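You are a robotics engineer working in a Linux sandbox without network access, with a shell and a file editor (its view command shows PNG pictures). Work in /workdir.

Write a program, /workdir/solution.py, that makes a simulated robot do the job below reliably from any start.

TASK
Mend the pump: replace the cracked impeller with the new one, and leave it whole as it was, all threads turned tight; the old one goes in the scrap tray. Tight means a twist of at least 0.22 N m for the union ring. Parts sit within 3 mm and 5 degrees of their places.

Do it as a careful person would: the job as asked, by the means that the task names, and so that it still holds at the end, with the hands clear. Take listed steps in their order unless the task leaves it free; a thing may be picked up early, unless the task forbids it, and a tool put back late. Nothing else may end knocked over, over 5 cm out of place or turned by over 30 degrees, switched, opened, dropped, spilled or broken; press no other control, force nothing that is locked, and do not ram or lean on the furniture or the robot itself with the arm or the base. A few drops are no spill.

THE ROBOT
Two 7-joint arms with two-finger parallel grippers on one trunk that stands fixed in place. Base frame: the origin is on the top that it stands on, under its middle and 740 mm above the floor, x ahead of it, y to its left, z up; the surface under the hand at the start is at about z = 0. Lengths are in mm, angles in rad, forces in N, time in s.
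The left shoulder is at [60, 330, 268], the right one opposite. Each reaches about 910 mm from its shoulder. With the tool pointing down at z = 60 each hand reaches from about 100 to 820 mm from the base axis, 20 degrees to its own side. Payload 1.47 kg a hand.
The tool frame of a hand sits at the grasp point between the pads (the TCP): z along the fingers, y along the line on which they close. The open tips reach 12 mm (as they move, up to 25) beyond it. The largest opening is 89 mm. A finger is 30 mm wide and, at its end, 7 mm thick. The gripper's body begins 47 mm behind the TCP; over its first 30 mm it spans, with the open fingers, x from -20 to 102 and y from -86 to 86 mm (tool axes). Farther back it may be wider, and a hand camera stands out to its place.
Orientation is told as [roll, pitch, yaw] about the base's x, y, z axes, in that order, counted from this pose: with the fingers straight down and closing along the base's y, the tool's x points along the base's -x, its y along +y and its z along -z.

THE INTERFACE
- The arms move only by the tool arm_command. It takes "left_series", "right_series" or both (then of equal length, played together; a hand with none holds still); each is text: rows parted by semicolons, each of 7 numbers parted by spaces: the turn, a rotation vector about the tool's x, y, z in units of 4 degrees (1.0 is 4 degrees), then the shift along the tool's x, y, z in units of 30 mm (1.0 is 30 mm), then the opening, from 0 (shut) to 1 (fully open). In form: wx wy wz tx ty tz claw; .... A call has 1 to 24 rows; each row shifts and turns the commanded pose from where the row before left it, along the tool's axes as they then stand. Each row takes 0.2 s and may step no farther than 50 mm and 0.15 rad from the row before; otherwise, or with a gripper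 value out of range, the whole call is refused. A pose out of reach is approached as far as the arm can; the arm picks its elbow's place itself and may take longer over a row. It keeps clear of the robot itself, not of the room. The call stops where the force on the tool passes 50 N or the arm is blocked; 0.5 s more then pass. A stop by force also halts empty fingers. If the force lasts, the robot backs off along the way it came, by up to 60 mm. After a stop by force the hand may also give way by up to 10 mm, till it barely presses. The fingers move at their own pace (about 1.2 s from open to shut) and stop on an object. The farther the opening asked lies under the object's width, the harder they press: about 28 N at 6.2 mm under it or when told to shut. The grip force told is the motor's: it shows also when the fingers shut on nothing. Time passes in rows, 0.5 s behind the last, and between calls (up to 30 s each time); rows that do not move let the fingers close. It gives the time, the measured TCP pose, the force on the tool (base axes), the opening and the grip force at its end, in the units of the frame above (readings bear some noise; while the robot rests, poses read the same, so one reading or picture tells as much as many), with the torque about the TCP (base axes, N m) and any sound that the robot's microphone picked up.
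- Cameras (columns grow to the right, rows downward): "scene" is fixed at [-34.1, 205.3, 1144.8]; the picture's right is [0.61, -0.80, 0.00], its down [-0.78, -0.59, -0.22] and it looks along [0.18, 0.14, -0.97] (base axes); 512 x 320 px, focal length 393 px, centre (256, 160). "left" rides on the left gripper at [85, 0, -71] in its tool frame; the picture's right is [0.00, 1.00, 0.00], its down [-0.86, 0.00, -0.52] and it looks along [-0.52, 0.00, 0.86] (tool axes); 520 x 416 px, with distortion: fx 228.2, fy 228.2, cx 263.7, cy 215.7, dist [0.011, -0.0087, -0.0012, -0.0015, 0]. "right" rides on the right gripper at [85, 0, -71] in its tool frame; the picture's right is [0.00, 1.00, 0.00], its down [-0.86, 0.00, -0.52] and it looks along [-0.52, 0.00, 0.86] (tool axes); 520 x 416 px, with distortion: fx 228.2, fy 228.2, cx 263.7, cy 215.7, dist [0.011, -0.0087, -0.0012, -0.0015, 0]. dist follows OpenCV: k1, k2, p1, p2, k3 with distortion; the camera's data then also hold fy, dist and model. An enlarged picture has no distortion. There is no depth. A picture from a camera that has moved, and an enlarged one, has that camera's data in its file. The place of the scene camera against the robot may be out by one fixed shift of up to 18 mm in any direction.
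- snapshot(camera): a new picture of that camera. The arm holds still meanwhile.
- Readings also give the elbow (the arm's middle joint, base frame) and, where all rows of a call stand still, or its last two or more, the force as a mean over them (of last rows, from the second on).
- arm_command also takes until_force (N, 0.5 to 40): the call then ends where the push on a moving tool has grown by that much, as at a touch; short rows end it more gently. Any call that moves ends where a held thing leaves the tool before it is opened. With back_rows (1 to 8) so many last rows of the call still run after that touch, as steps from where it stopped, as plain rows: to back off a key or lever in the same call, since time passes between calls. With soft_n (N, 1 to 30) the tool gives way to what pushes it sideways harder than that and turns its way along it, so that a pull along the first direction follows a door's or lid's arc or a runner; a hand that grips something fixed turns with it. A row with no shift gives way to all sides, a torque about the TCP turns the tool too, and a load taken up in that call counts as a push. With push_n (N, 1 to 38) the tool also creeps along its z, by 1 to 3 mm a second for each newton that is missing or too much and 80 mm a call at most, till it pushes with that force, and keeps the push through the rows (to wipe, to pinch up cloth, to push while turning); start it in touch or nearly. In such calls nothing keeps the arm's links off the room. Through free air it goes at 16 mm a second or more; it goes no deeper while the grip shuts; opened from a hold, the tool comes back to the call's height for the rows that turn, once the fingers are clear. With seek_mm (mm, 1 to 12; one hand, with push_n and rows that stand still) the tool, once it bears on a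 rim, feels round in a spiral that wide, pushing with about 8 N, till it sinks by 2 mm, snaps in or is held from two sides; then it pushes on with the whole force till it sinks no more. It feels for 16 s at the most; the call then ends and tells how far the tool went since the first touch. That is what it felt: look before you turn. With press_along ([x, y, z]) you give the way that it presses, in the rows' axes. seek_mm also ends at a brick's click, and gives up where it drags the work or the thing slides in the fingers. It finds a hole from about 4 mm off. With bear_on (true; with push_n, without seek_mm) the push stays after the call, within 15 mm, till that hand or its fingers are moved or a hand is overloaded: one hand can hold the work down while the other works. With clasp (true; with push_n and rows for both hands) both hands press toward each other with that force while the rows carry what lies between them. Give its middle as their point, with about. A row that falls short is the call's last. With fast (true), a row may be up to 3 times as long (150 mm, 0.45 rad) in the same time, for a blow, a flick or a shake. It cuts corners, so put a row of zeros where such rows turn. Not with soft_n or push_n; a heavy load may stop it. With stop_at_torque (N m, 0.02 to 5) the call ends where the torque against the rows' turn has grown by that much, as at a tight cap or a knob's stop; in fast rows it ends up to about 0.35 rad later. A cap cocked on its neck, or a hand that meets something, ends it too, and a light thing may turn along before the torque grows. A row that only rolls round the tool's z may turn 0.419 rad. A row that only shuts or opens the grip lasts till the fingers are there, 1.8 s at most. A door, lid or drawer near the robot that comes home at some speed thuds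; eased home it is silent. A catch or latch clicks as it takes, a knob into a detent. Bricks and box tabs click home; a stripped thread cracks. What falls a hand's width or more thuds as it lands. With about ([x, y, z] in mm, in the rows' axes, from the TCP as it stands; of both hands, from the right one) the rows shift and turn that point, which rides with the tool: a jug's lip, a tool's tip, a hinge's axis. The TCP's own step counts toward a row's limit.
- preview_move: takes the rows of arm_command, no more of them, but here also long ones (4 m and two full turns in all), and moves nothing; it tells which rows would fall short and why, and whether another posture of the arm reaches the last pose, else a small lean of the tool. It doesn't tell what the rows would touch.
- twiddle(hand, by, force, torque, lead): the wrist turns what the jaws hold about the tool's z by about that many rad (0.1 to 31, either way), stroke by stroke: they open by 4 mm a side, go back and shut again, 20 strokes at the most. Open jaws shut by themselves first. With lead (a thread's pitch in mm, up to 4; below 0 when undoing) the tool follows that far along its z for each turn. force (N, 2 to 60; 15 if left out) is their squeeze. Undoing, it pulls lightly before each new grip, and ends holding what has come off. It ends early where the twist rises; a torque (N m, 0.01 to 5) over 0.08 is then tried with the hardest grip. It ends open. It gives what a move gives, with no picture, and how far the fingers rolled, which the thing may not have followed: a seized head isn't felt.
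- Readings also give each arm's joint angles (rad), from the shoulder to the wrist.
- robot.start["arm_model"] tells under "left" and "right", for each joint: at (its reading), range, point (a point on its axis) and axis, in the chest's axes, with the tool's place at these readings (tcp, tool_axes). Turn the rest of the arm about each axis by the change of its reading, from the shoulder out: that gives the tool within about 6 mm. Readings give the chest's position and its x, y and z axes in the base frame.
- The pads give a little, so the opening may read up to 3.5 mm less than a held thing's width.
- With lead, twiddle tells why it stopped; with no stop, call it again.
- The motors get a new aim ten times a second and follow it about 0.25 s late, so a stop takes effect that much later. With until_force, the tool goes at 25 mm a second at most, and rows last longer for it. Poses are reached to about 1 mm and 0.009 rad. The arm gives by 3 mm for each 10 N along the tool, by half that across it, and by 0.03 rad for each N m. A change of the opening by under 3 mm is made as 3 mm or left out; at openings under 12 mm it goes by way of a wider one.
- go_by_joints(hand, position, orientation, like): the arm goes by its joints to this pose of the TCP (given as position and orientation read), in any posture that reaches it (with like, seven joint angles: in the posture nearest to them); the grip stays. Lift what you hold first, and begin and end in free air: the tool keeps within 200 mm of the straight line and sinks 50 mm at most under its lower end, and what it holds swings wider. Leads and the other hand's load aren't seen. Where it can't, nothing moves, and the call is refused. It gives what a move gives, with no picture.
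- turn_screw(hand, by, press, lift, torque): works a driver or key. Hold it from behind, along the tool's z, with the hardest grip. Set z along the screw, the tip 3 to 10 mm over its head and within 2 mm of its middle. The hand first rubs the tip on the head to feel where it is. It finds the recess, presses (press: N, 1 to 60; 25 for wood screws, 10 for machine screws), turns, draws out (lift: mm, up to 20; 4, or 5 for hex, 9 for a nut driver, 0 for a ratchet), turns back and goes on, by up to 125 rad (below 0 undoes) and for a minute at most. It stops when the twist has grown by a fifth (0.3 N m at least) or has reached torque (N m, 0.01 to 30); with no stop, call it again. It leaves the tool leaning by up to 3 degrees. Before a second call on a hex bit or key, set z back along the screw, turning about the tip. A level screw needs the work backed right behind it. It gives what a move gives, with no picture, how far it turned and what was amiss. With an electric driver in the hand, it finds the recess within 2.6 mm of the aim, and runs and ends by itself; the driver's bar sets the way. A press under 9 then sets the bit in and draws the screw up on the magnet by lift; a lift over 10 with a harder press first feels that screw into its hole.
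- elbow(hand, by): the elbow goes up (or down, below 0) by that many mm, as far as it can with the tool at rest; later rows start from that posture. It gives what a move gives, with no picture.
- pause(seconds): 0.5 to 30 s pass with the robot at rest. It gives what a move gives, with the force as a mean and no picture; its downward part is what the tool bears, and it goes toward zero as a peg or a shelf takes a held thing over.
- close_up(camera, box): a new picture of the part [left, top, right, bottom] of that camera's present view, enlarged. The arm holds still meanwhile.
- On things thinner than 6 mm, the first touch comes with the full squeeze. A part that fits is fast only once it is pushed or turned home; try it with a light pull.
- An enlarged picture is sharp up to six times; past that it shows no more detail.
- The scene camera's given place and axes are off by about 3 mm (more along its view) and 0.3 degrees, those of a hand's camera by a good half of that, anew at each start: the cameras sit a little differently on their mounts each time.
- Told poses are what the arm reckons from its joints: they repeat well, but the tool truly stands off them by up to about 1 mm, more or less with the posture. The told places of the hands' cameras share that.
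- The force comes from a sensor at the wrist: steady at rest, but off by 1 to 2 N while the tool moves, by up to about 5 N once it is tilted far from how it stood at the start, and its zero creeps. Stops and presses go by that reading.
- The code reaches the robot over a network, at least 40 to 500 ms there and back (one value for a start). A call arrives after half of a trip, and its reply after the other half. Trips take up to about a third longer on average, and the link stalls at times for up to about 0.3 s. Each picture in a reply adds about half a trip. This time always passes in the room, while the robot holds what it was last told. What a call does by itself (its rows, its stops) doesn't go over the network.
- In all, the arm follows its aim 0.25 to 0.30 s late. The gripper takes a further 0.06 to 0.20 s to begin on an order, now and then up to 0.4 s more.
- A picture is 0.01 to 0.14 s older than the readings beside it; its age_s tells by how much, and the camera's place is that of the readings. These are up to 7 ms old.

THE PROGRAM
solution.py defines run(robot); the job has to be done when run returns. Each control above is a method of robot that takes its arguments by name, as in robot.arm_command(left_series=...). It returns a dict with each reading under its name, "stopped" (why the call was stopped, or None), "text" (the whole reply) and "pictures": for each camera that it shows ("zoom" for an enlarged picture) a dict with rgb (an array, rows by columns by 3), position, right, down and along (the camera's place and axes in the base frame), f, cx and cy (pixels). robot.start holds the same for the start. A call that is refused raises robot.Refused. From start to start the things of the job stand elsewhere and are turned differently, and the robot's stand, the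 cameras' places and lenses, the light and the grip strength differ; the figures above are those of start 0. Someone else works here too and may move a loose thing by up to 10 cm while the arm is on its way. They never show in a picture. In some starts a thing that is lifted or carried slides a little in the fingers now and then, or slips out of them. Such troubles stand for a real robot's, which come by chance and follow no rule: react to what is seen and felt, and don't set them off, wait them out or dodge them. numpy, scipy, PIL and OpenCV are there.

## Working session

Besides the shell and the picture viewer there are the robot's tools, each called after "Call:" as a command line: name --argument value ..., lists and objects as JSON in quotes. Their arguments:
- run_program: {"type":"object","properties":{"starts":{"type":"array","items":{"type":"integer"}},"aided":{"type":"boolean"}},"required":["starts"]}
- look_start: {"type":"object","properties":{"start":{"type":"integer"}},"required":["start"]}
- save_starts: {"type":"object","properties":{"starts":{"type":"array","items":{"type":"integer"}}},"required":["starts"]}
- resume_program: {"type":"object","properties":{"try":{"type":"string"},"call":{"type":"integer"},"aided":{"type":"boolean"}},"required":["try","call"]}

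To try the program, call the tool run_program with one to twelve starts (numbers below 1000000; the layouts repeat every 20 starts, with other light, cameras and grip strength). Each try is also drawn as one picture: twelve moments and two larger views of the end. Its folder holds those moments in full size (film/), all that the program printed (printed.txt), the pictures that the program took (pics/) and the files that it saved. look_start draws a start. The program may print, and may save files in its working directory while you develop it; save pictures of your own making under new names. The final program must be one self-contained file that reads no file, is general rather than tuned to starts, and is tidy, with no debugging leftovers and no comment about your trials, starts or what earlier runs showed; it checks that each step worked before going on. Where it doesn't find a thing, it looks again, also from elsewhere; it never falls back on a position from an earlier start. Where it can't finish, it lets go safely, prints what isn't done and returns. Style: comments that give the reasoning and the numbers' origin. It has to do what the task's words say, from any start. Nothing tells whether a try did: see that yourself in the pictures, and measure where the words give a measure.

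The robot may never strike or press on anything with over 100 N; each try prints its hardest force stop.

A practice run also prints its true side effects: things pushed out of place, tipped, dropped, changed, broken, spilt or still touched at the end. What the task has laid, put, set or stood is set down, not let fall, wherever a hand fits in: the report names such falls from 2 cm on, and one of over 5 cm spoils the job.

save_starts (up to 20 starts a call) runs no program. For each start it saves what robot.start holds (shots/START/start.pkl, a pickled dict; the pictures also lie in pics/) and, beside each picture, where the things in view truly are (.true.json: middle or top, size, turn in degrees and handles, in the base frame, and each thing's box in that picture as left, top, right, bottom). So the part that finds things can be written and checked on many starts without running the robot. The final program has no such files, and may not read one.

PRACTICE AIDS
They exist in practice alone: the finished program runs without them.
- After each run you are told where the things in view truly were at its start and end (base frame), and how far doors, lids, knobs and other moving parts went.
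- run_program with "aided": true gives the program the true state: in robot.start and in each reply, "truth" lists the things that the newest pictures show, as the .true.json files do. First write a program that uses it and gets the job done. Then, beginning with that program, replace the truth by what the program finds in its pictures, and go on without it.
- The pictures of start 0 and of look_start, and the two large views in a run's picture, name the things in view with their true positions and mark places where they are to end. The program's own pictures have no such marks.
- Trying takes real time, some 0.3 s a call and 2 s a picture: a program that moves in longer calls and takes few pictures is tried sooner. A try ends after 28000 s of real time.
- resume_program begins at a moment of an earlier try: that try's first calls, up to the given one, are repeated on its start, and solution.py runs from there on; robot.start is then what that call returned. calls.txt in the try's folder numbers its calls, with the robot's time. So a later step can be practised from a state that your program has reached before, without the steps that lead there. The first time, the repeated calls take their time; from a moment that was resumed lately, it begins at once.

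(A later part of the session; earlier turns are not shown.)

```bash
cd /workdir && cat src/p7_job.py src/debug.py
```

```text
# ------------------------------------------------------------------ the job

PITCH = 2.5                 # of the ring's thread, which holds for three turns
TURNS = 3
STROKE = np.pi / 2          # one stroke of the wrist on the ring
LOOK = 80                   # parts are measured from this far above the height at which they are taken
TRAY_FLOOR = 4


class Mender:
    def __init__(self, robot):
        self.arms = Arms(robot)
        self.arms.things = self.things
        self.ring, self.cover, self.old, self.new = self.parts = new_parts()
        self.pump = self.tray = None
        self.hand = self.posture = None     # the hand that works on the pump, and its arm's posture there
        self.bias = dict.fromkeys(HANDS, np.zeros(3))   # by which a hand's camera misplaces things, in the tool's axes

    def things(self):
        things = [(part.place, part.radius, part.height) for part in self.parts if part.place is not None]
        if self.pump is not None:           # board, outlet and cable, motor and ring, the cover's barb
            things += [(self.pump, *size) for size in ((80, 14), (58, 100), (31, 126), (12, 160))]
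        return things + ([] if self.tray is None else [(self.tray, 80, 24)])

    # ---- finding things

    def survey(self):
        """Look round from where the hands stand, and from elsewhere until pump and tray are found."""
        arms = self.arms
        shots = [(camera, picture, arms.robot_balls(camera)) for camera, picture in arms.robot.start['pictures'].items()]
        for hand in HANDS:
            shots += arms.panorama(hand)
        for camera in arms.tint:
            arms.tint[camera] = tint_of([arms.view(*shot) for shot in shots if shot[0] == camera])
        views = [arms.view(*shot) for shot in shots]
        elsewhere = self.viewpoints((300, 0))
        while True:
            arms.room = room = Room(views)
            self.pump, self.tray = next(iter(room.pumps()), None), room.tray(views)
            feet = [(chain.shoulder, 70) for chain in arms.chain.values()] + [((0, 0), 60)]
            room.map_obstacles(self.pump, feet + [(xy, 88) for xy in (self.pump, self.tray) if xy is not None])
            if self.pump is not None and self.tray is not None:
                break
            more = next(elsewhere, None)
            if more is None:
                raise Trouble('the pump or the scrap tray is nowhere to be seen')
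            views = views + more
        self.new.place = next(iter(room.sightings(self.new, views, self.taken(self.new))), None)
        note('survey', self.pump, self.tray, self.new.place)  #D

    def viewpoints(self, around):
        """Panoramas from high over the bench: first over one place, then ever farther from it."""
        arms = self.arms
        grid = PLAN[10::50, 10::50][arms.room.margin[10::50, 10::50] > 40][:, :2]
        for xy in [np.array(around, float)] + sorted(grid, key=lambda xy: apart(xy, around))[1:14]:
            for hand in sorted(HANDS, key=lambda hand: abs(apart(arms.chain[hand].shoulder, xy) - 380)):
                if not arms.held[hand] and arms.options(hand, xy, 330, OPENING):
                    try:
                        arms.visit(hand, xy, 330, OPENING)
                    except Trouble:
                        continue
                    yield [arms.view(*shot) for shot in [arms.shot(hand)] + arms.panorama(hand)] + [arms.look('scene')]
                    break

    def taken(self, part):
        """Patches in which something other than this part has been seen."""
        others = [(p.place, p.radius + 12) for p in self.parts if p is not part and p.place is not None]
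        return others + [(self.pump, 70 if part.colour == 'brass' else 50)]

    def leads(self, part, hand):
        """Places where a loose part may be: where it was, then what ever wider looks turn up."""
        arms, last = self.arms, part.place
        if last is not None:
            yield last
        part.place, last = None, arms.place(hand)[:2] if last is None else last
        arms.rise(hand)
        tried = []
        for views in itertools.chain([[arms.look(hand), arms.look('scene')]], self.viewpoints(last)):
            for xy in arms.room.sightings(part, views, self.taken(part) + tried)[:2]:
                note('lead', part.name, xy)  #D
                yield xy
                part.place = None
                tried.append((xy, 15))

    def measure(self, hand, part, xy, foot=0):
        """The place of an upright part near xy, from a close picture taken straight over it; or None."""
        arms = self.arms
        for spread in (30, 6, 6):
            arms.move(hand, at(xy, foot + part.grip + LOOK))
            view = arms.zoom(hand, at(xy, foot + part.height / 2), part.radius + spread + 8)
            if foot and part is self.ring:      # the cover's barb hides some of it
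                view.shown &= ~ndimage.binary_dilation(view.colour('brass'), iterations=2)
            guesses = xy + np.mgrid[-spread:spread + 1:6, -spread:spread + 1:6].reshape(2, -1).T
            seen, overlap = part.fit(view, lambda n: (at(n, foot), UP), guesses)
            seen -= (arms.axes(hand) @ self.bias[hand])[:2]
            note('measure', part.name, seen, round(overlap, 2), 'off', off(part, seen), keep(view, 'm', part, at(seen, foot)))  #D
            if overlap < 0.55:
                return None
            if apart(seen, xy) < 4 or apart(seen, xy) > 25:
                return seen
            xy = seen
        return seen

    def in_hand(self, hand):
        """Where the held part's foot is from the TCP (base axes) and its lean about the jaws' line."""
        arms = self.arms
        part, place, axes = arms.held[hand], arms.place(hand), arms.axes(hand)
        view = arms.zoom(hand, place + axes[:, 2] * (part.grip - part.height / 2), 42)

        def pose(n):
            axis = axes @ ry(np.radians(n[2])) @ -UP
            return place + axes @ (self.bias[hand] + [n[0], 0, part.grip - part.height + n[1]]) - part.height * axis, axis
        numbers, overlap = part.fit(view, pose, [(0, 0, 0)])
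        note('in hand', part.name, numbers, round(overlap, 2), 'true', true_in_hand(arms, hand), keep(view, 'h', part, *pose(numbers)))  #D
        return numbers

    # ---- taking and putting down

    def grasp(self, hand, part):
        width = self.arms.jaws(hand, part.width - 12)
        if abs(width - part.width) > 3.5:
            note('bad grasp', part.name, width)  #D
            self.arms.jaws(hand, part.opening)
            return False
        return True

    def let_go(self, hand):
        arms = self.arms
        part, arms.held[hand] = arms.held[hand], None
        arms.jaws(hand, part.opening)
        arms.rise(hand)

    def lift(self, hand, part):
        arms = self.arms
        arms.held[hand], part.place = part, None
        arms.rise(hand)
        arms.check_grip(hand)

    def pick_up(self, hand, part):
        """Take a part from the bench. False if it is not at its place, which is then put right if it can be."""
        arms = self.arms
        arms.jaws(hand, part.opening)
        arms.visit(hand, part.place, part.grip, part.opening, like=part.posture if hand == self.hand else None)
        expected, part.place = part.place, self.measure(hand, part, part.place)
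        if part.place is None or apart(part.place, expected) > 20:
            return False
        arms.settle(hand, at(part.place, part.height + 29))
        touch = arms.shift(hand, (part.grip - arms.place(hand)[2]) * UP, step=4, until_force=5)
        if touch or not self.grasp(hand, part):
            note('pick failed', touch)  #D
            arms.rise(hand)
            return False
        self.lift(hand, part)
        self.in_hand(hand)  #D
        return True

    def fetch(self, hand, part):
        """Get a part from the bench into a hand. If it is out of reach, the other hand passes it on."""
        leads = self.leads(part, hand)
        part.place = next(leads, None)
        for _ in range(14):
            if part.place is None:
                part.place = next(leads, None)
                if part.place is None:
                    raise Trouble(f'the {part.name} is nowhere to be found')
            takers = [h for h in (hand, other(hand)) if self.arms.options(h, part.place, part.grip, part.opening)]
            if not takers:
                part.place = None
            elif self.pick_up(takers[0], part):
                if takers[0] == hand:
                    return
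                self.put_aside(takers[0], HANDS)
                leads = self.leads(part, hand)
                next(leads)
        raise Trouble(f'the {part.name} cannot be picked up')

    def set_down(self, hand, xy, floor=0):
        """Lower the held part until it stands, and let go."""
        arms = self.arms
        part = arms.held[hand]
        arms.move(hand, at(xy, floor + part.grip + 16), until_force=8)
        arms.shift(hand, -21 * UP, step=1.5, until_force=2.5)
        arms.check_grip(hand)
        note('set down', part.name, arms.place(hand) - at(xy, floor + part.grip), arms.read(hand, 'wrist_force'))  #D
        part.place, part.posture = arms.place(hand)[:2], arms.joints(hand)
        self.let_go(hand)

    def put_aside(self, hand, takers):
        """Stand the held part on bare bench near the pump, where all of takers reach it with ease."""
        arms, room = self.arms, self.arms.room
        part = arms.held[hand]
        free = room.bare & (room.margin > 30) & ~patches([(xy, radius) for xy, radius, _ in self.things()])
        space = ndimage.distance_transform_edt(free) * CELL
        score = space.clip(0, 110) - 0.25 * np.linalg.norm(PLAN[..., :2] - self.pump, axis=-1) - 1000 * (space < 55)
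        for taker in takers:    # an arm works best 330 to 560 mm from its column
            score -= (abs(np.linalg.norm(PLAN[..., :2] - arms.chain[taker].shoulder[:2], axis=-1) - 445) - 115).clip(0)
        for _ in range(12):
            xy = PLAN.reshape(-1, 3)[score.argmax(), :2] * 1.0
            score[near(xy, 60)] = -np.inf
            if all(any(slack > 10 for slack, _ in arms.options(h, xy, part.grip, part.opening)) for h in takers):
                arms.visit(hand, xy, part.grip, part.opening)
                # Something may have been put there since the survey.
                view = arms.look(hand)
                bare, shown = view.sample(view.bare(0.2), PLAN[near(xy, 50)])
                note('spot', xy, bare[shown].mean(), shown.mean(), 'true', true_in_hand(arms, hand))  #D
                if (bare | ~shown).mean() > 0.93:
                    return self.set_down(hand, xy)
        raise Trouble(f'there is no free place for the {part.name}')

    def scrap(self):
        """Stand the cracked impeller, which the pump's hand holds, in the tray."""
        arms, hand = self.arms, self.hand
        low = TRAY_FLOOR + self.old.grip
        for _ in range(6):
            if not arms.options(hand, self.tray, low, self.old.opening):
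                self.put_aside(hand, HANDS)
                hand = other(hand)
                self.fetch(hand, self.old)
            arms.visit(hand, self.tray, low, self.old.opening)
            seen = arms.room.tray([arms.look(hand)])
            note('tray', self.tray, seen, 'true', true_in_hand(arms, hand))  #D
            if seen is not None and apart(seen, self.tray) < 18:
                return self.set_down(hand, (seen + self.tray) / 2, TRAY_FLOOR)
            if seen is None:
                seen = next(filter(lambda xy: xy is not None, map(arms.room.tray, self.viewpoints(self.tray))), None)
            if seen is None:
                break
            self.tray = seen
        raise Trouble('the scrap tray is not where it can be reached')

    # ---- at the pump

    def choose_hand(self):
        """The hand with the most room at the pump; each thing that it cannot reach costs a handing over."""
        def worth(hand):
            options = self.arms.options(hand, self.pump, self.ring.seat + self.ring.grip, self.ring.opening, STROKE)
            misses = sum(not self.arms.options(hand, xy, self.new.grip, self.new.opening)
                         for xy in (self.tray, self.new.place) if xy is not None)
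            return min(options[0][0], 25) + 0.01 * options[0][0] - 18 * misses if options else -np.inf
        self.hand = max(HANDS, key=worth)

    def over_pump(self):
        """Every visit uses the same posture, so that the arm's own errors repeat."""
        self.posture = self.arms.visit(self.hand, self.pump, self.ring.seat + self.ring.grip, self.ring.opening,
                                       STROKE, self.posture)

    def on_ring(self, yaw, turns):
        """Grip the ring, which is this many turns undone. The jaws centre the tool on it along their
        line, and that corrects the pump's place."""
        arms, hand = self.arms, self.hand
        arms.move(hand, at(self.pump, self.ring.seat + self.ring.grip + PITCH * np.clip(turns, 0, TURNS)), down(yaw), spin=0.14)
        if not self.grasp(hand, self.ring):
            raise Trouble('the union ring is not between the fingers')
        self.centre(turns)

    def centre(self, turns):
        if turns < TURNS - 1:
            line = self.arms.axes(self.hand)[:2, 1]
            self.pump = self.pump + line * (line @ (self.arms.place(self.hand)[:2] - self.pump))

    def unscrew(self):
        arms, hand, ring = self.arms, self.hand, self.ring
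        arms.jaws(hand, ring.opening)
        self.over_pump()
        seen = self.measure(hand, ring, self.pump, ring.seat)
        if seen is None:
            raise Trouble('the union ring is not on the pump')
        self.pump, axes, turns = seen, arms.axes(hand), 0
        self.over_pump()
        yaw = yaw_of(arms.axes(hand))
        arms.settle(hand, at(self.pump, ring.seat + ring.height + 24))
        if arms.shift(hand, (ring.seat + ring.grip - arms.place(hand)[2]) * UP, step=4, until_force=8):
            raise Trouble('something is in the way of the fingers at the union ring')
        while turns < 2 * TURNS:
            self.on_ring(yaw, turns)
            stop = arms.shift(hand, PITCH * STROKE / (2 * np.pi) * UP, -STROKE * UP, spin=0.14 if turns == 0 else 0.25)
            turns += STROKE / (2 * np.pi)
            self.centre(turns)
            note('undo', turns, self.pump, arms.place(hand), arms.read(hand, 'wrist_force'), arms.read(hand, 'wrist_torque'), bool(stop))  #D
            # A light pull tells whether the thread has let go.
            if turns > TURNS and not arms.shift(hand, 6 * UP, step=1, until_force=7):
                self.bias[hand] = axes.T @ at(seen - self.pump, 0)
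                note('bias', self.bias[hand], 'pump off', off(self.cover, self.pump))  #D
                return self.lift(hand, ring)
            arms.jaws(hand, ring.opening)
        raise Trouble('the union ring does not come off')

    def take_out(self, part):
        """Lift the cover off the pump, or pull the impeller off its spindle."""
        arms, hand = self.arms, self.hand
        arms.jaws(hand, part.opening)
        self.over_pump()
        for _ in range(3):
            arms.settle(hand, at(self.pump, part.seat + part.height + 29))
            touch = arms.shift(hand, (part.seat + part.grip - arms.place(hand)[2]) * UP, step=4, until_force=6)
            if not touch and self.grasp(hand, part):
                stop = arms.shift(hand, 6 * UP, step=1)
                note('pull', arms.place(hand), arms.read(hand, 'wrist_force'), stop)  #D
                stop = arms.shift(hand, 24 * UP, step=2)
                note('pull', arms.place(hand), arms.read(hand, 'wrist_force'), stop)  #D
                if abs(arms.read(hand, 'grip_width') - part.width) < 3.5:
                    self.lift(hand, part)
                    self.in_hand(hand)  #D
                    return
            arms.jaws(hand, part.opening)
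            arms.rise(hand)
        raise Trouble(f'the {part.name} does not come out')

    def lower_in(self, part, rest):
        """Lower the held part down the pump's axis until it bears; its foot should then be at rest."""
        arms, hand = self.arms, self.hand
        self.over_pump()
        self.in_hand(hand)  #D
        arms.move(hand, at(self.pump, 130 + part.grip), until_force=8)
        arms.settle(hand, at(self.pump, 122 + part.grip))
        stop = arms.shift(hand, (rest + part.grip - 3 - arms.place(hand)[2]) * UP, step=2, until_force=4)
        arms.check_grip(hand)
        high = arms.place(hand)[2] - part.grip - rest
        note('lower', part.name, arms.place(hand) - at(self.pump, rest + part.grip), arms.read(hand, 'wrist_force'))  #D
        if high > (17 if part is self.new else 2.5):
            arms.call('arm_command', **{f'{hand}_series': f'0 0 0 0 0 0 {arms.claw[hand]}'}, push_n=9, seek_mm=3)
            high = arms.place(hand)[2] - part.grip - rest
            note('sought', part.name, arms.place(hand) - at(self.pump, rest + part.grip), arms.read(hand, 'wrist_force'))  #D
        return high

    def fit_impeller(self):
        arms, hand, new = self.arms, self.hand, self.new
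        self.fetch(hand, new)
        high = self.lower_in(new, new.seat)
        arms.shift(hand, -(high + 12) * UP, step=1.2, until_force=28)
        note('pushed', arms.place(hand)[2] - new.seat - new.grip, arms.read(hand, 'wrist_force'))  #D
        arms.shift(hand, 0.25 * arms.read(hand, 'wrist_force')[2] * UP)
        self.let_go(hand)
        arms.jaws(hand, 0)
        arms.settle(hand, at(self.pump, new.seat + new.height + 25 + 14))
        arms.shift(hand, -24 * UP, step=1.2, until_force=4)
        note('touch', arms.place(hand)[2], arms.read(hand, 'wrist_force'))  #D
        arms.shift(hand, -20 * UP, step=1, until_force=28)
        note('pressed', arms.place(hand)[2], arms.read(hand, 'wrist_force'))  #D
        arms.rise(hand)

    def fit_cover(self):
        self.fetch(self.hand, self.cover)
        self.lower_in(self.cover, self.cover.seat)
        self.let_go(self.hand)

    def fit_ring(self):
        arms, hand, ring = self.arms, self.hand, self.ring
        self.fetch(hand, ring)
        self.lower_in(ring, ring.seat + PITCH * TURNS)
        yaw = yaw_of(arms.axes(hand)) + STROKE
        arms.held[hand] = None
        turns = TURNS
        while turns > -1:
            arms.jaws(hand, ring.opening)
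            self.on_ring(yaw, turns)
            stop = arms.shift(hand, -PITCH * STROKE / (2 * np.pi) * UP, STROKE * UP, spin=0.2 if turns > 0.6 else 0.1, stop_at_torque=0.15)
            turns -= wrap(yaw - yaw_of(arms.axes(hand))) / (2 * np.pi)
            note('screw', turns, arms.place(hand), arms.read(hand, 'wrist_force'), arms.read(hand, 'wrist_torque'), bool(stop))  #D
            if stop:
                break
        arms.shift(hand, turn=0.27 * UP, spin=0.03)
        note('over', arms.read(hand, 'wrist_torque'))  #D
        for _ in range(2):
            arms.jaws(hand, ring.opening)
            self.on_ring(yaw, 0)
            stop = arms.shift(hand, turn=0.3 * UP, spin=0.015, stop_at_torque=0.35)
            note('tighten', np.degrees(wrap(yaw - yaw_of(arms.axes(hand)))), arms.read(hand, 'wrist_torque'), bool(stop))  #D
        arms.jaws(hand, ring.opening)
        arms.rise(hand, CARRY + 60)

    def mend(self):
        self.survey()
        self.choose_hand()
        self.unscrew()
        self.in_hand(self.hand)  #D
        self.put_aside(self.hand, [self.hand])
        self.take_out(self.cover)
        self.put_aside(self.hand, [self.hand])
        self.take_out(self.old)
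        self.scrap()
        self.fit_impeller()
        self.fit_cover()
        self.fit_ring()


def run(robot):
    mender = Mender(robot)
    try:
        mender.mend()
    except (Trouble, Lost) as error:
        print('Not done:', repr(error), getattr(error.args[0], 'name', ''))
    finally:  #D
        finish(mender)  #D


# ---- practice only
import os, pickle
np.set_printoptions(precision=2, suppress=True, linewidth=220)
LOG, TRUTH, CLOCK, COUNT = [], {}, [0, 0], [0]
NAMES = {'cover': 'pump cover'}
def note(*a):
    LOG.append(f'{CLOCK[1]:3d} {CLOCK[0]:5.0f} ' + ' '.join(f'{x:.2f}' if isinstance(x, (float, np.floating)) else str(x) for x in a))
    open('log.txt', 'a').write(LOG[-1] + '\n')
def watch(arms, control, arguments, reply):
    CLOCK[0] = reply.get('time', CLOCK[0]); CLOCK[1] += 1
    for t in reply.get('truth', []):
        TRUTH[t['name']] = t
    extra = [x for x in reply.get('text', '').split('\n') if x and not x.startswith(('left_', 'right_', 'chest', 'time', 'left joints', 'right joints', 'truth'))]
    extra = [x for x in extra if 'changed by as much as was asked' not in x and 'grew by the amount asked' not in x]
    if extra and control not in ('snapshot', 'close_up'):
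        note('   >', control, [x[:170] for x in extra])
def off(part, xy):
    t = TRUTH.get(NAMES.get(part.name, part.name))
    return t and (np.array(xy) - t['centre'][:2], t['tilt'])
def true_in_hand(arms, hand):
    part = arms.held[hand]; t = part and TRUTH.get(NAMES.get(part.name, part.name))
    return t and (arms.axes(hand).T @ (t['centre'] - arms.place(hand)) - [0, 0, part.grip - part.height / 2], t['tilt'])
def keep(view, tag, part=None, foot=None, axis=UP):
    COUNT[0] += 1; name = f'k{COUNT[0]:02d}{tag}'
    im = view.rgb[:, :, ::-1].clip(0, 255).astype(np.uint8).copy()
    pickle.dump(dict(rgb=im[:, :, ::-1], position=view.eye, right=view.axes[0], down=view.axes[1], along=view.axes[2], f=view.f,
                     cx=view.centre[0], cy=view.centre[1], part=part and part.name, foot=foot, axis=axis,
                     truth=part and TRUTH.get(NAMES.get(part.name, part.name))), open(name + '.pkl', 'wb'))
    if part is not None:
        cv2.drawContours(im, cv2.findContours(np.uint8(part.silhouette(view, foot, axis) > .5), cv2.RETR_LIST, cv2.CHAIN_APPROX_NONE)[0], -1, (255, 0, 255), 1)
    cv2.imwrite(name + '.jpg', im[::-1, ::-1])
    return name
def finish(mender):
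    print('calls', CLOCK[1], 'time', CLOCK[0])
```

```bash
cd /workdir && cat lg.py off.py t_plan.py && ls runs | tail -20 && ls runs/014_start0 2>/dev/null; ls runs/014_start4 | head -50
```

```text
import sys,glob,re
# lg.py first_run_number [regex to keep | -regex to drop]
n=sys.argv[1].split('-'); pat=sys.argv[2] if len(sys.argv)>2 else '-undo|screw|visit|pull'
for d in sorted(glob.glob('runs/*')):
    k=int(d[5:8])
    if int(n[0])<=k<=int(n[-1]):
        try: L=open(d+'/log.txt').read().splitlines()
        except FileNotFoundError: L=[]
        L=[l for l in L if (not re.search(pat[1:],l) if pat[0]=='-' else re.search(pat,l))]
        if L: print('==',d)
        for l in L: print(re.sub(r' +',' ',l.replace('array',''))[:int(sys.argv[3]) if len(sys.argv)>3 else 170])
import pickle,sys,glob
src=''.join(open(f).read() for f in sorted(glob.glob('/workdir/src/p[1-9]*.py')))
exec(compile(src,'all','exec'))
np.set_printoptions(precision=1,suppress=True,linewidth=200)
def load(S):
    d=pickle.load(open(f'/workdir/data/sv{S}.pkl','rb'))
    st=d['views'][0][2]; ch={h:Chain(h,st) for h in HANDS}
    def mk(c,p,r,t=(1,1,1)):
        balls=[TRUNK+[0,0,0,6]]
        for h in HANDS:
            b=np.c_[ch[h].balls(r[h+'_joint angles'],r[h+'_grip_width']),RADIUS+8]
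            balls.append(b[LINK<6] if h==c else b)
        v=View(p,t); v.hide(np.concatenate(balls)); v.name=c
        if c!='scene': v.shown[FINGER_ROW:]=False
        return v
    tint={c:tint_of([mk(*x) for x in d['views'] if x[0]==c]) for c in ('scene',)+HANDS}
    return [mk(c,p,r,tint[c]) for c,p,r in d['views']],d['truth'],st
from off import *
import time
def note(*a): pass
def watch(*a): pass
np.set_printoptions(precision=2)
class Fake:
    def __init__(s,st): s.start=st
for S in map(int,sys.argv[1:]):
    V,T,st=load(S); R=Room(V); A=Arms(Fake(st)); A.room=R
    if S==0: print(A.chain['left'].range.T, A.chain['right'].range.T, A.chain['left'].tool(np.array([.3,.3,0,1.5,0,1.2,0]))[1][:,2],A.chain['right'].tool(np.array([.3,.3,0,1.5,0,1.2,0]))[1][:,2])
    tp=np.array(T['union ring']['centre'][:2]); ti=np.array(T['new impeller']['centre'][:2]); tt=np.array(T['scrap']['top'][:2])
    P=R.pumps()[0]; tr=R.tray(V)
    R.map_obstacles(P,[(P,85),(tr,90),((60,330),70),((60,-330),70),((0,0),60)])
    I=R.sightings(new_parts()[3],V,[(P,55),(tr,50)])
    A.things=lambda:[(tp,80,14),(tp,58,100),(tp,31,126),(tp,12,160),(ti,16,48),(tt,80,24)]
    out=[]; t0=time.time()
    for h in HANDS:
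        out.append(f'| {h} now {A.slack(h,A.joints(h),89):.0f}')
        for n,xy,low,op,roll in (('pump',tp,124,74,np.pi/2),('imp',ti,59,34,0),('tray',tt,63,34,0)):
            o=A.options(h,xy,low,op,roll)
            out.append(f'{n} {o[0][0]:.0f}' +('F' if o[0][1][4][5]<0 else '') if o else f'{n} --')
            if o and o[0][0]<12: A.slack(h,o[0][1],op,xy); out[-1]+='('+'bench room fixed self lim str b o r c i t'.split()[np.array(A.gaps).min(1).argmin()]+')'
    print(S,(I[0]-ti).round(),(tr-tt).round(),*out,round(time.time()-t0,1))
011_start8
011_start9
012_start1
012_start10
012_start11
012_start12
012_start13
012_start14
012_start15
012_start16
012_start17
012_start18
012_start19
013_start0
014_start1
014_start2
014_start3
014_start4
014_start5
014_start6
calls.txt
film
film.png
k01m.jpg
k01m.pkl
k02m.jpg
k02m.pkl
k03h.jpg
k03h.pkl
k04h.jpg
k04h.pkl
k05h.jpg
k05h.pkl
k06m.jpg
k06m.pkl
k07h.jpg
k07h.pkl
k08h.jpg
k08h.pkl
k09m.jpg
k09m.pkl
k10h.jpg
k10h.pkl
k11h.jpg
k11h.pkl
k12m.jpg
k12m.pkl
k13h.jpg
k13h.pkl
k14h.jpg
k14h.pkl
log.txt
pics
printed.txt
solution.py
```

```bash
cd /workdir && cat runs/014_start4/log.txt | cut -c1-230 | head -120; cat runs/014_start4/printed.txt
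```

```text
 12    18 survey [265. 300.] [ 545.  -162.5] [170. 265.]
 13    21 visit right [265. 300.] slack 50.65 [ 1.17  0.78  0.14  1.22 -0.1   1.16  2.62] 2
 13    21 make way left [ 0.    0.    0.    1.4   0.    1.74 -2.08] 37.77 45.68 2
 18    29 measure union ring [259.69 298.81] 0.97 off (array([-0.31, -1.19]), 0) k01m
 20    30 measure union ring [259.71 298.7 ] 0.96 off (array([-0.29, -1.3 ]), 0) k02m
 20    30 visit right [259.71 298.7 ] slack 53.26 [ 1.19  0.76  0.12  1.24 -0.09  1.15  2.62] 2
 28    43 undo 0.25 [259.97 300.22] [261.4 300.6 126.6] [ 4.9 11.1 -2.7] [-0.12 -0.25 -0.04] False
 32    52 undo 0.50 [260.11 300.32] [261.6 300.7 128.8] [ 4.4  9.3 -0.1] [-0.11 -0.25 -0.05] False
 36    61 undo 0.75 [260.19 300.03] [261.6 300.4 129.1] [ 6.7 10.1 -0.2] [-0.11 -0.2  -0.05] False
 40    69 undo 1.00 [260.12 299.98] [262.1 300.5 129.3] [ 9.2 12.7 -0.2] [-0.19 -0.18 -0.05] False
 44    78 undo 1.25 [260.27 299.94] [262.7 300.6 129.7] [11.3 13.7 -0.1] [ 0.18 -0.21 -0.04] False
 48    87 undo 1.50 [260.13 299.86] [264.3 300.9 130.5] [17.7 20.6  0.1] [ 0.03 -0.4  -0.11] False
 52    96 undo 1.75 [260.11 299.96] [261.4 300.3 130.6] [18.7 23.5 -0.3] [-0.11 -0.43 -0.06] False
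 56   104 undo 2.00 [260.   299.93] [260.8 300.1 130.3] [19.9 24.4  0.1] [ 0.5  -0.46 -0.02] False
 60   113 undo 2.25 [260.   299.93] [258.6 299.6 133. ] [18.2 23.3 -5.8] [ 0.34 -0.22 -0.01] False
 64   122 undo 2.50 [260.   299.93] [259.5 299.6 133.3] [16.9 23.2  0.3] [ 0.16 -0.45 -0.02] False
 68   131 undo 2.75 [260.   299.93] [258.7 299.6 132.8] [17.2 23.6 -0.1] [ 0.37 -0.26  0.01] False
 72   140 undo 3.00 [260.   299.93] [259.  299.9 132.3] [14.8 21.9  0. ] [ 0.47 -0.35  0.03] False
 76   148 undo 3.25 [260.   299.93] [261.7 300.4 133.3] [18.4 26.3 -1.4] [ 0.27 -0.37 -0.08] False
 81   158 undo 3.50 [260.   299.93] [260.3 300.1 134.4] [0.2 0.1 0.4] [ 0.05 -0.01  0.  ] False
 86   169 undo 3.75 [260.   299.93] [260.4 300.1 134. ] [0.3 0.6 0.8] [-0.01  0.    0.01] False
 91   179 undo 4.00 [260.   299.93] [260.3 300.1 135. ] [ 0.4 -0.2  0.2] [0.05 0.04 0.03] False
 96   189 undo 4.25 [260.   299.93] [260.5 300.3 134.3] [0.2 0.  0.1] [-0.02  0.01 -0.01] False
101   199 undo 4.50 [260.   299.93] [260.5 300.3 133.9] [4.2 7.6 0. ] [-0.19  0.11 -0.04] False
106   209 undo 4.75 [260.   299.93] [259.9 300.3 135.3] [-0.1  1.3 -0.1] [-0.09 -0.03  0.03] False
111   220 undo 5.00 [260.   299.93] [260.2 300.2 134.9] [ 0.9  3.4 -0.1] [-0.61 -0.12 -0.03] False
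116   230 undo 5.25 [260.   299.93] [260.  300.1 134.3] [-0.1  0.4  0.2] [-0.06  0.05  0.  ] False
117   232 bias [1.11 0.6  0.  ] pump off (array([ 0.  , -0.07]), 0)
119   234 in hand union ring [1.37 1.19 0.34] 0.78 true (array([0.91, 0.4 , 0.  ]), 1) k03h
119   234 visit right [295. 115.] slack 23.00 [ 0.96  0.44  0.13  2.11 -0.09  0.6   1.15] 2
122   237 spot [295. 115.] 1.00 1.00 true (array([ 0.9 , -0.57, -0.1 ]), 0)
124   248 set down union ring [ 0.6 -0.3  0.9] [0.2 0.  0.1]
127   253 visit right [260.   299.93] slack 52.15 [ 1.19  0.77  0.12  1.23 -0.09  1.15  2.62] 2
135   266 pull [260.1 299.7 164.7] [-0.1  0.1  0. ] None
136   269 pull [260.3 299.8 189.7] [0.1 0.2 0.2] None
138   270 in hand cover [ 3.36 -3.47 14.43] 0.73 true (array([-0.76, -0.03, -0.4 ]), 0) k04h
138   270 visit right [155. 135.] slack 52.00 [ 1.25  0.3   0.12  2.22 -0.06  0.62  2.2 ] 2
138   270 make way left [ 0.5   0.    0.    1.4   0.    1.74 -2.09] 11.39 40.70 2
139   272 travel ended None [-0.35  0.    0.35  0.    0.   -0.    0.  ]
139   272 make way left [ 0.5   0.    0.    1.1   0.    2.04 -2.09] 11.39 40.70 2
140   274 travel ended None [-0.35 -0.    0.35  0.    0.01 -0.    0.  ]
140   274 make way left [ 0.5   0.    0.    1.7   0.    1.44 -2.09] 11.39 40.70 2
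141   275 travel ended None [-0.34  0.    0.34 -0.    0.    0.    0.  ]
141   275 make way left [ 0.25  0.    0.    1.4   0.    1.74 -2.09] 25.30 22.80 2
145   280 spot [155. 135.] 1.00 1.00 true (array([-1.05, -0.35, -0.2 ]), 1)
147   291 set down cover [ 0.   0.5 -0.1] [0.3 0.2 0.3]
150   295 visit right [260.   299.93] slack 52.15 [ 1.19  0.77  0.12  1.23 -0.09  1.15  2.62] 2
150   295 make way left [ 0.5   0.    0.    1.4   0.    1.74 -2.08] 11.39 40.86 2
151   298 travel ended None [-0.34  0.    0.34 -0.    0.    0.    0.  ]
151   298 make way left [ 0.5   0.    0.    1.7   0.    1.44 -2.08] 11.39 40.86 2
152   299 travel ended None [-0.33  0.    0.33  0.    0.    0.    0.  ]
152   299 make way left [ 0.5   0.    0.    1.1   0.    2.04 -2.08] 11.39 40.86 2
153   301 travel ended None [-0.33 -0.    0.33  0.    0.   -0.    0.  ]
153   301 make way left [ 0.25  0.    0.    1.4   0.    1.74 -2.08] 25.30 22.95 2
162   314 pull [260.1 299.6 137.4] [ 1.6  4.  -7.3] None
163   317 pull [259.5 300.3 166.8] [ 0.1  0.2 -0.6] None
165   318 in hand cracked impeller [-7.26  5.51 42.31] 0.80 true (array([-1.1 ,  0.22, -0.1 ]), 2) k05h
165   318 visit right [ 545.  -162.5] slack 62.00 [ 0.5   0.38 -0.18  2.06  0.1   0.71  2.62] 2
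165   318 make way left [ 0.25 -0.3   0.    1.1   0.    2.34 -2.09] 22.83 58.02 2
169   324 tray [ 545.  -162.5] [ 550.  -157.5] true (array([-1.41, -0.07, -0.  ]), 2)
171   333 set down cracked impeller [0.9 0.8 0.7] [-0.2 -0.2  0.2]
174   338 visit right [170. 265.] slack 5.12 [ 1.    0.71  0.48  1.62 -0.39  0.91 -1.78] 3
174   338 visit right [170. 265.] slack 5.20 [ 1.34  0.65  0.05  1.63 -0.04  0.86 -1.99] 2
174   338 visit right [170. 265.] slack 5.10 [ 0.71  0.89  0.9   1.59 -0.78  1.05 -1.57] 3
174   338 visit right [170. 265.] slack 5.33 [ 1.69  0.68 -0.37  1.62  0.3   0.89 -2.2 ] 2
174   338 visit right [170. 265.] slack 5.01 [ 0.51  1.61  1.7   1.53 -1.61  1.7  -1.36] 3
174   338 visit right [170. 265.] slack 5.10 [-2.43 -0.89 -2.24  1.59 -0.78  1.05 -1.57] None
174   338 visit right [170. 265.] slack -1.15 [ 1.52  0.65 -0.16  1.63  0.13  0.87  1.57] 2
174   338 make way left [ 0.5  -0.3   0.    1.1   0.    2.34 -2.1 ] 10.30 41.55 2
179   346 measure new impeller [172.24 266.1 ] 0.97 off (array([ 0.24, -0.9 ]), 0) k06m
186   355 in hand new impeller [  4.06 -12.8   26.47] 0.39 true (array([ 0.39, -1.05, -0.6 ]), 0) k07h
186   355 visit right [260.   299.93] slack 52.15 [ 1.19  0.77  0.12  1.23 -0.09  1.15  2.62] 2
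188   357 in hand new impeller [ 1.04 -0.7   0.56] 0.38 true (array([0.09, 0.44, 0.1 ]), 0) k08h
193   366 lower new impeller [-0.5  -0.33 13.6 ] [0.2 0.2 0.4]
194   372 pushed 0.40 [-0.6 -2.2 15.1]
202   384 touch 151.70 [ 0.2 -0.4  0.9]
203   389 pressed 151.70 [-2.  -9.2 25.5]
206   393 visit right [155.  135.5] slack 52.00 [ 1.25  0.3   0.12  2.22 -0.06  0.62  2.2 ] 2
210   398 measure cover [154.22 136.03] 0.97 off (array([0.22, 0.03]), 0) k09m
217   407 in hand cover [ 0.42  0.98 -0.78] 0.81 true (array([ 0.  , -0.14,  0.3 ]), 0) k10h
217   407 visit right [260.   299.93] slack 52.15 [ 1.19  0.77  0.12  1.23 -0.09  1.15  2.62] 2
220   411 in hand cover [ 0.07 -0.05 -1.27] 0.81 true (array([ 0.25, -0.55, -0.7 ]), 0) k11h
225   419 lower cover [0.7  0.87 0.5 ] [-0.2 -0.3  0.8]
228   424 visit right [295.6 114.7] slack 23.00 [ 0.96  0.44  0.13  2.11 -0.1   0.6   1.15] 2
232   429 measure union ring [296.83 114.42] 0.94 off (array([ 0.83, -0.58]), 0) k12m
239   439 in hand union ring [-0.21  1.53  0.31] 0.76 true (array([-0.1,  0.3, -0.2]), 0) k13h
239   439 visit right [260.   299.93] slack 52.15 [ 1.19  0.77  0.12  1.23 -0.09  1.15  2.62] 2
242   443 in hand union ring [-1.07  1.81 -1.02] 0.78 true (array([-0.42, -0.71, -0.2 ]), 0) k14h
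247   451 lower union ring [ 0.3  -0.43  0.4 ] [ 0.6  1.9 -3.3]
251   460 screw 2.75 [260.  300.6 132.9] [-0.8  2.4  0. ] [ 0.3  -0.11  0.05] False
255   468 screw 2.50 [260.2 299.6 131.9] [-0.7 -3.5  0.8] [ 0.   -0.04  0.05] False
259   477 screw 2.25 [260.1 300.1 131.2] [ 0.6  0.5 -0.4] [0.04 0.12 0.04] False
263   486 screw 2.00 [260.2 300.1 130.8] [ 0.1  0.1 -0.4] [-0.02  0.04  0.  ] False
267   494 screw 1.75 [260.2 299.8 129.5] [ 0.  -2.7  0.1] [-0.22  0.06  0.03] False
271   503 screw 1.50 [260.1 299.8 130.1] [0.2 0.6 0. ] [-0.08  0.05  0.  ] False
275   512 screw 1.25 [260.1 300.3 129. ] [ 0.8  4.5 -0.1] [-0.02  0.03  0.03] False
279   520 screw 1.00 [260.1 300.3 129.2] [0.  4.2 0.4] [ 0.13 -0.06  0.01] False
283   529 screw 0.75 [260.1 299.8 127.7] [-0.1 -3.8 -0.2] [0.11 0.07 0.01] False
287   538 screw 0.50 [260.  300.5 127.2] [-0.3 -0.5  1.8] [ 0.   -0.16 -0.01] False
291   548 screw 0.25 [259.7 300.6 127.1] [ 3.   5.5 -0.4] [0.   0.07 0.01] False
295   558 screw 0.00 [259.9 300.8 127.5] [3.  6.8 0. ] [-0.16  0.38  0.02] False
299   567 screw -0.05 [258.6 300.1 126.8] [0.1 2.  0.1] [-0.85  0.12 -0.37] True
300   569 over [-0.17  0.17  0.62]
304   575 tighten -0.02 [-0.85 -0.08 -0.18] True
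308   580 tighten 0.49 [1.02 0.14 0.08] True
calls 310 time 583.8
```

```bash
cd /workdir && sed -n 20,90p runs/014_start4/calls.txt | cut -c1-260
```

```text
20 30.4 s close_up
21 31.7 s go_by_joints
22 33.0 s arm_command
23 34.0 s arm_command
24 35.0 s arm_command
25 36.8 s arm_command
26 37.8 s arm_command
27 39.3 s arm_command
28 42.6 s arm_command
29 44.8 s arm_command
30 48.0 s arm_command
31 49.6 s arm_command
32 51.8 s arm_command
33 53.5 s arm_command
34 56.7 s arm_command
35 58.5 s arm_command
36 60.6 s arm_command
37 62.5 s arm_command
38 65.6 s arm_command
39 67.2 s arm_command
40 69.3 s arm_command
41 71.1 s arm_command
42 74.3 s arm_command
43 75.9 s arm_command
44 78.1 s arm_command
45 79.9 s arm_command
46 83.1 s arm_command
47 84.7 s arm_command
48 86.8 s arm_command
49 88.6 s arm_command
50 91.8 s arm_command
51 93.4 s arm_command
52 95.5 s arm_command
53 97.7 s arm_command
54 100.9 s arm_command
55 102.3 s arm_command
56 104.5 s arm_command
57 106.3 s arm_command
58 109.6 s arm_command
59 111.2 s arm_command
60 113.3 s arm_command
61 115.1 s arm_command
62 118.3 s arm_command
63 119.8 s arm_command
64 122.0 s arm_command
65 123.8 s arm_command
66 127.0 s arm_command
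67 128.7 s arm_command
68 130.8 s arm_command
69 132.7 s arm_command
70 135.9 s arm_command
71 137.5 s arm_command
72 139.7 s arm_command
73 141.5 s arm_command
74 144.6 s arm_command
75 146.2 s arm_command
76 148.4 s arm_command
77 150.1 s arm_command
78 151.5 s arm_command
79 154.7 s arm_command
80 156.2 s arm_command
81 158.4 s arm_command
82 160.3 s arm_command
83 161.6 s arm_command
84 164.8 s arm_command
85 166.3 s arm_command
86 168.6 s arm_command
87 170.4 s arm_command
88 171.8 s arm_command
89 175.0 s arm_command
90 176.5 s arm_command
```

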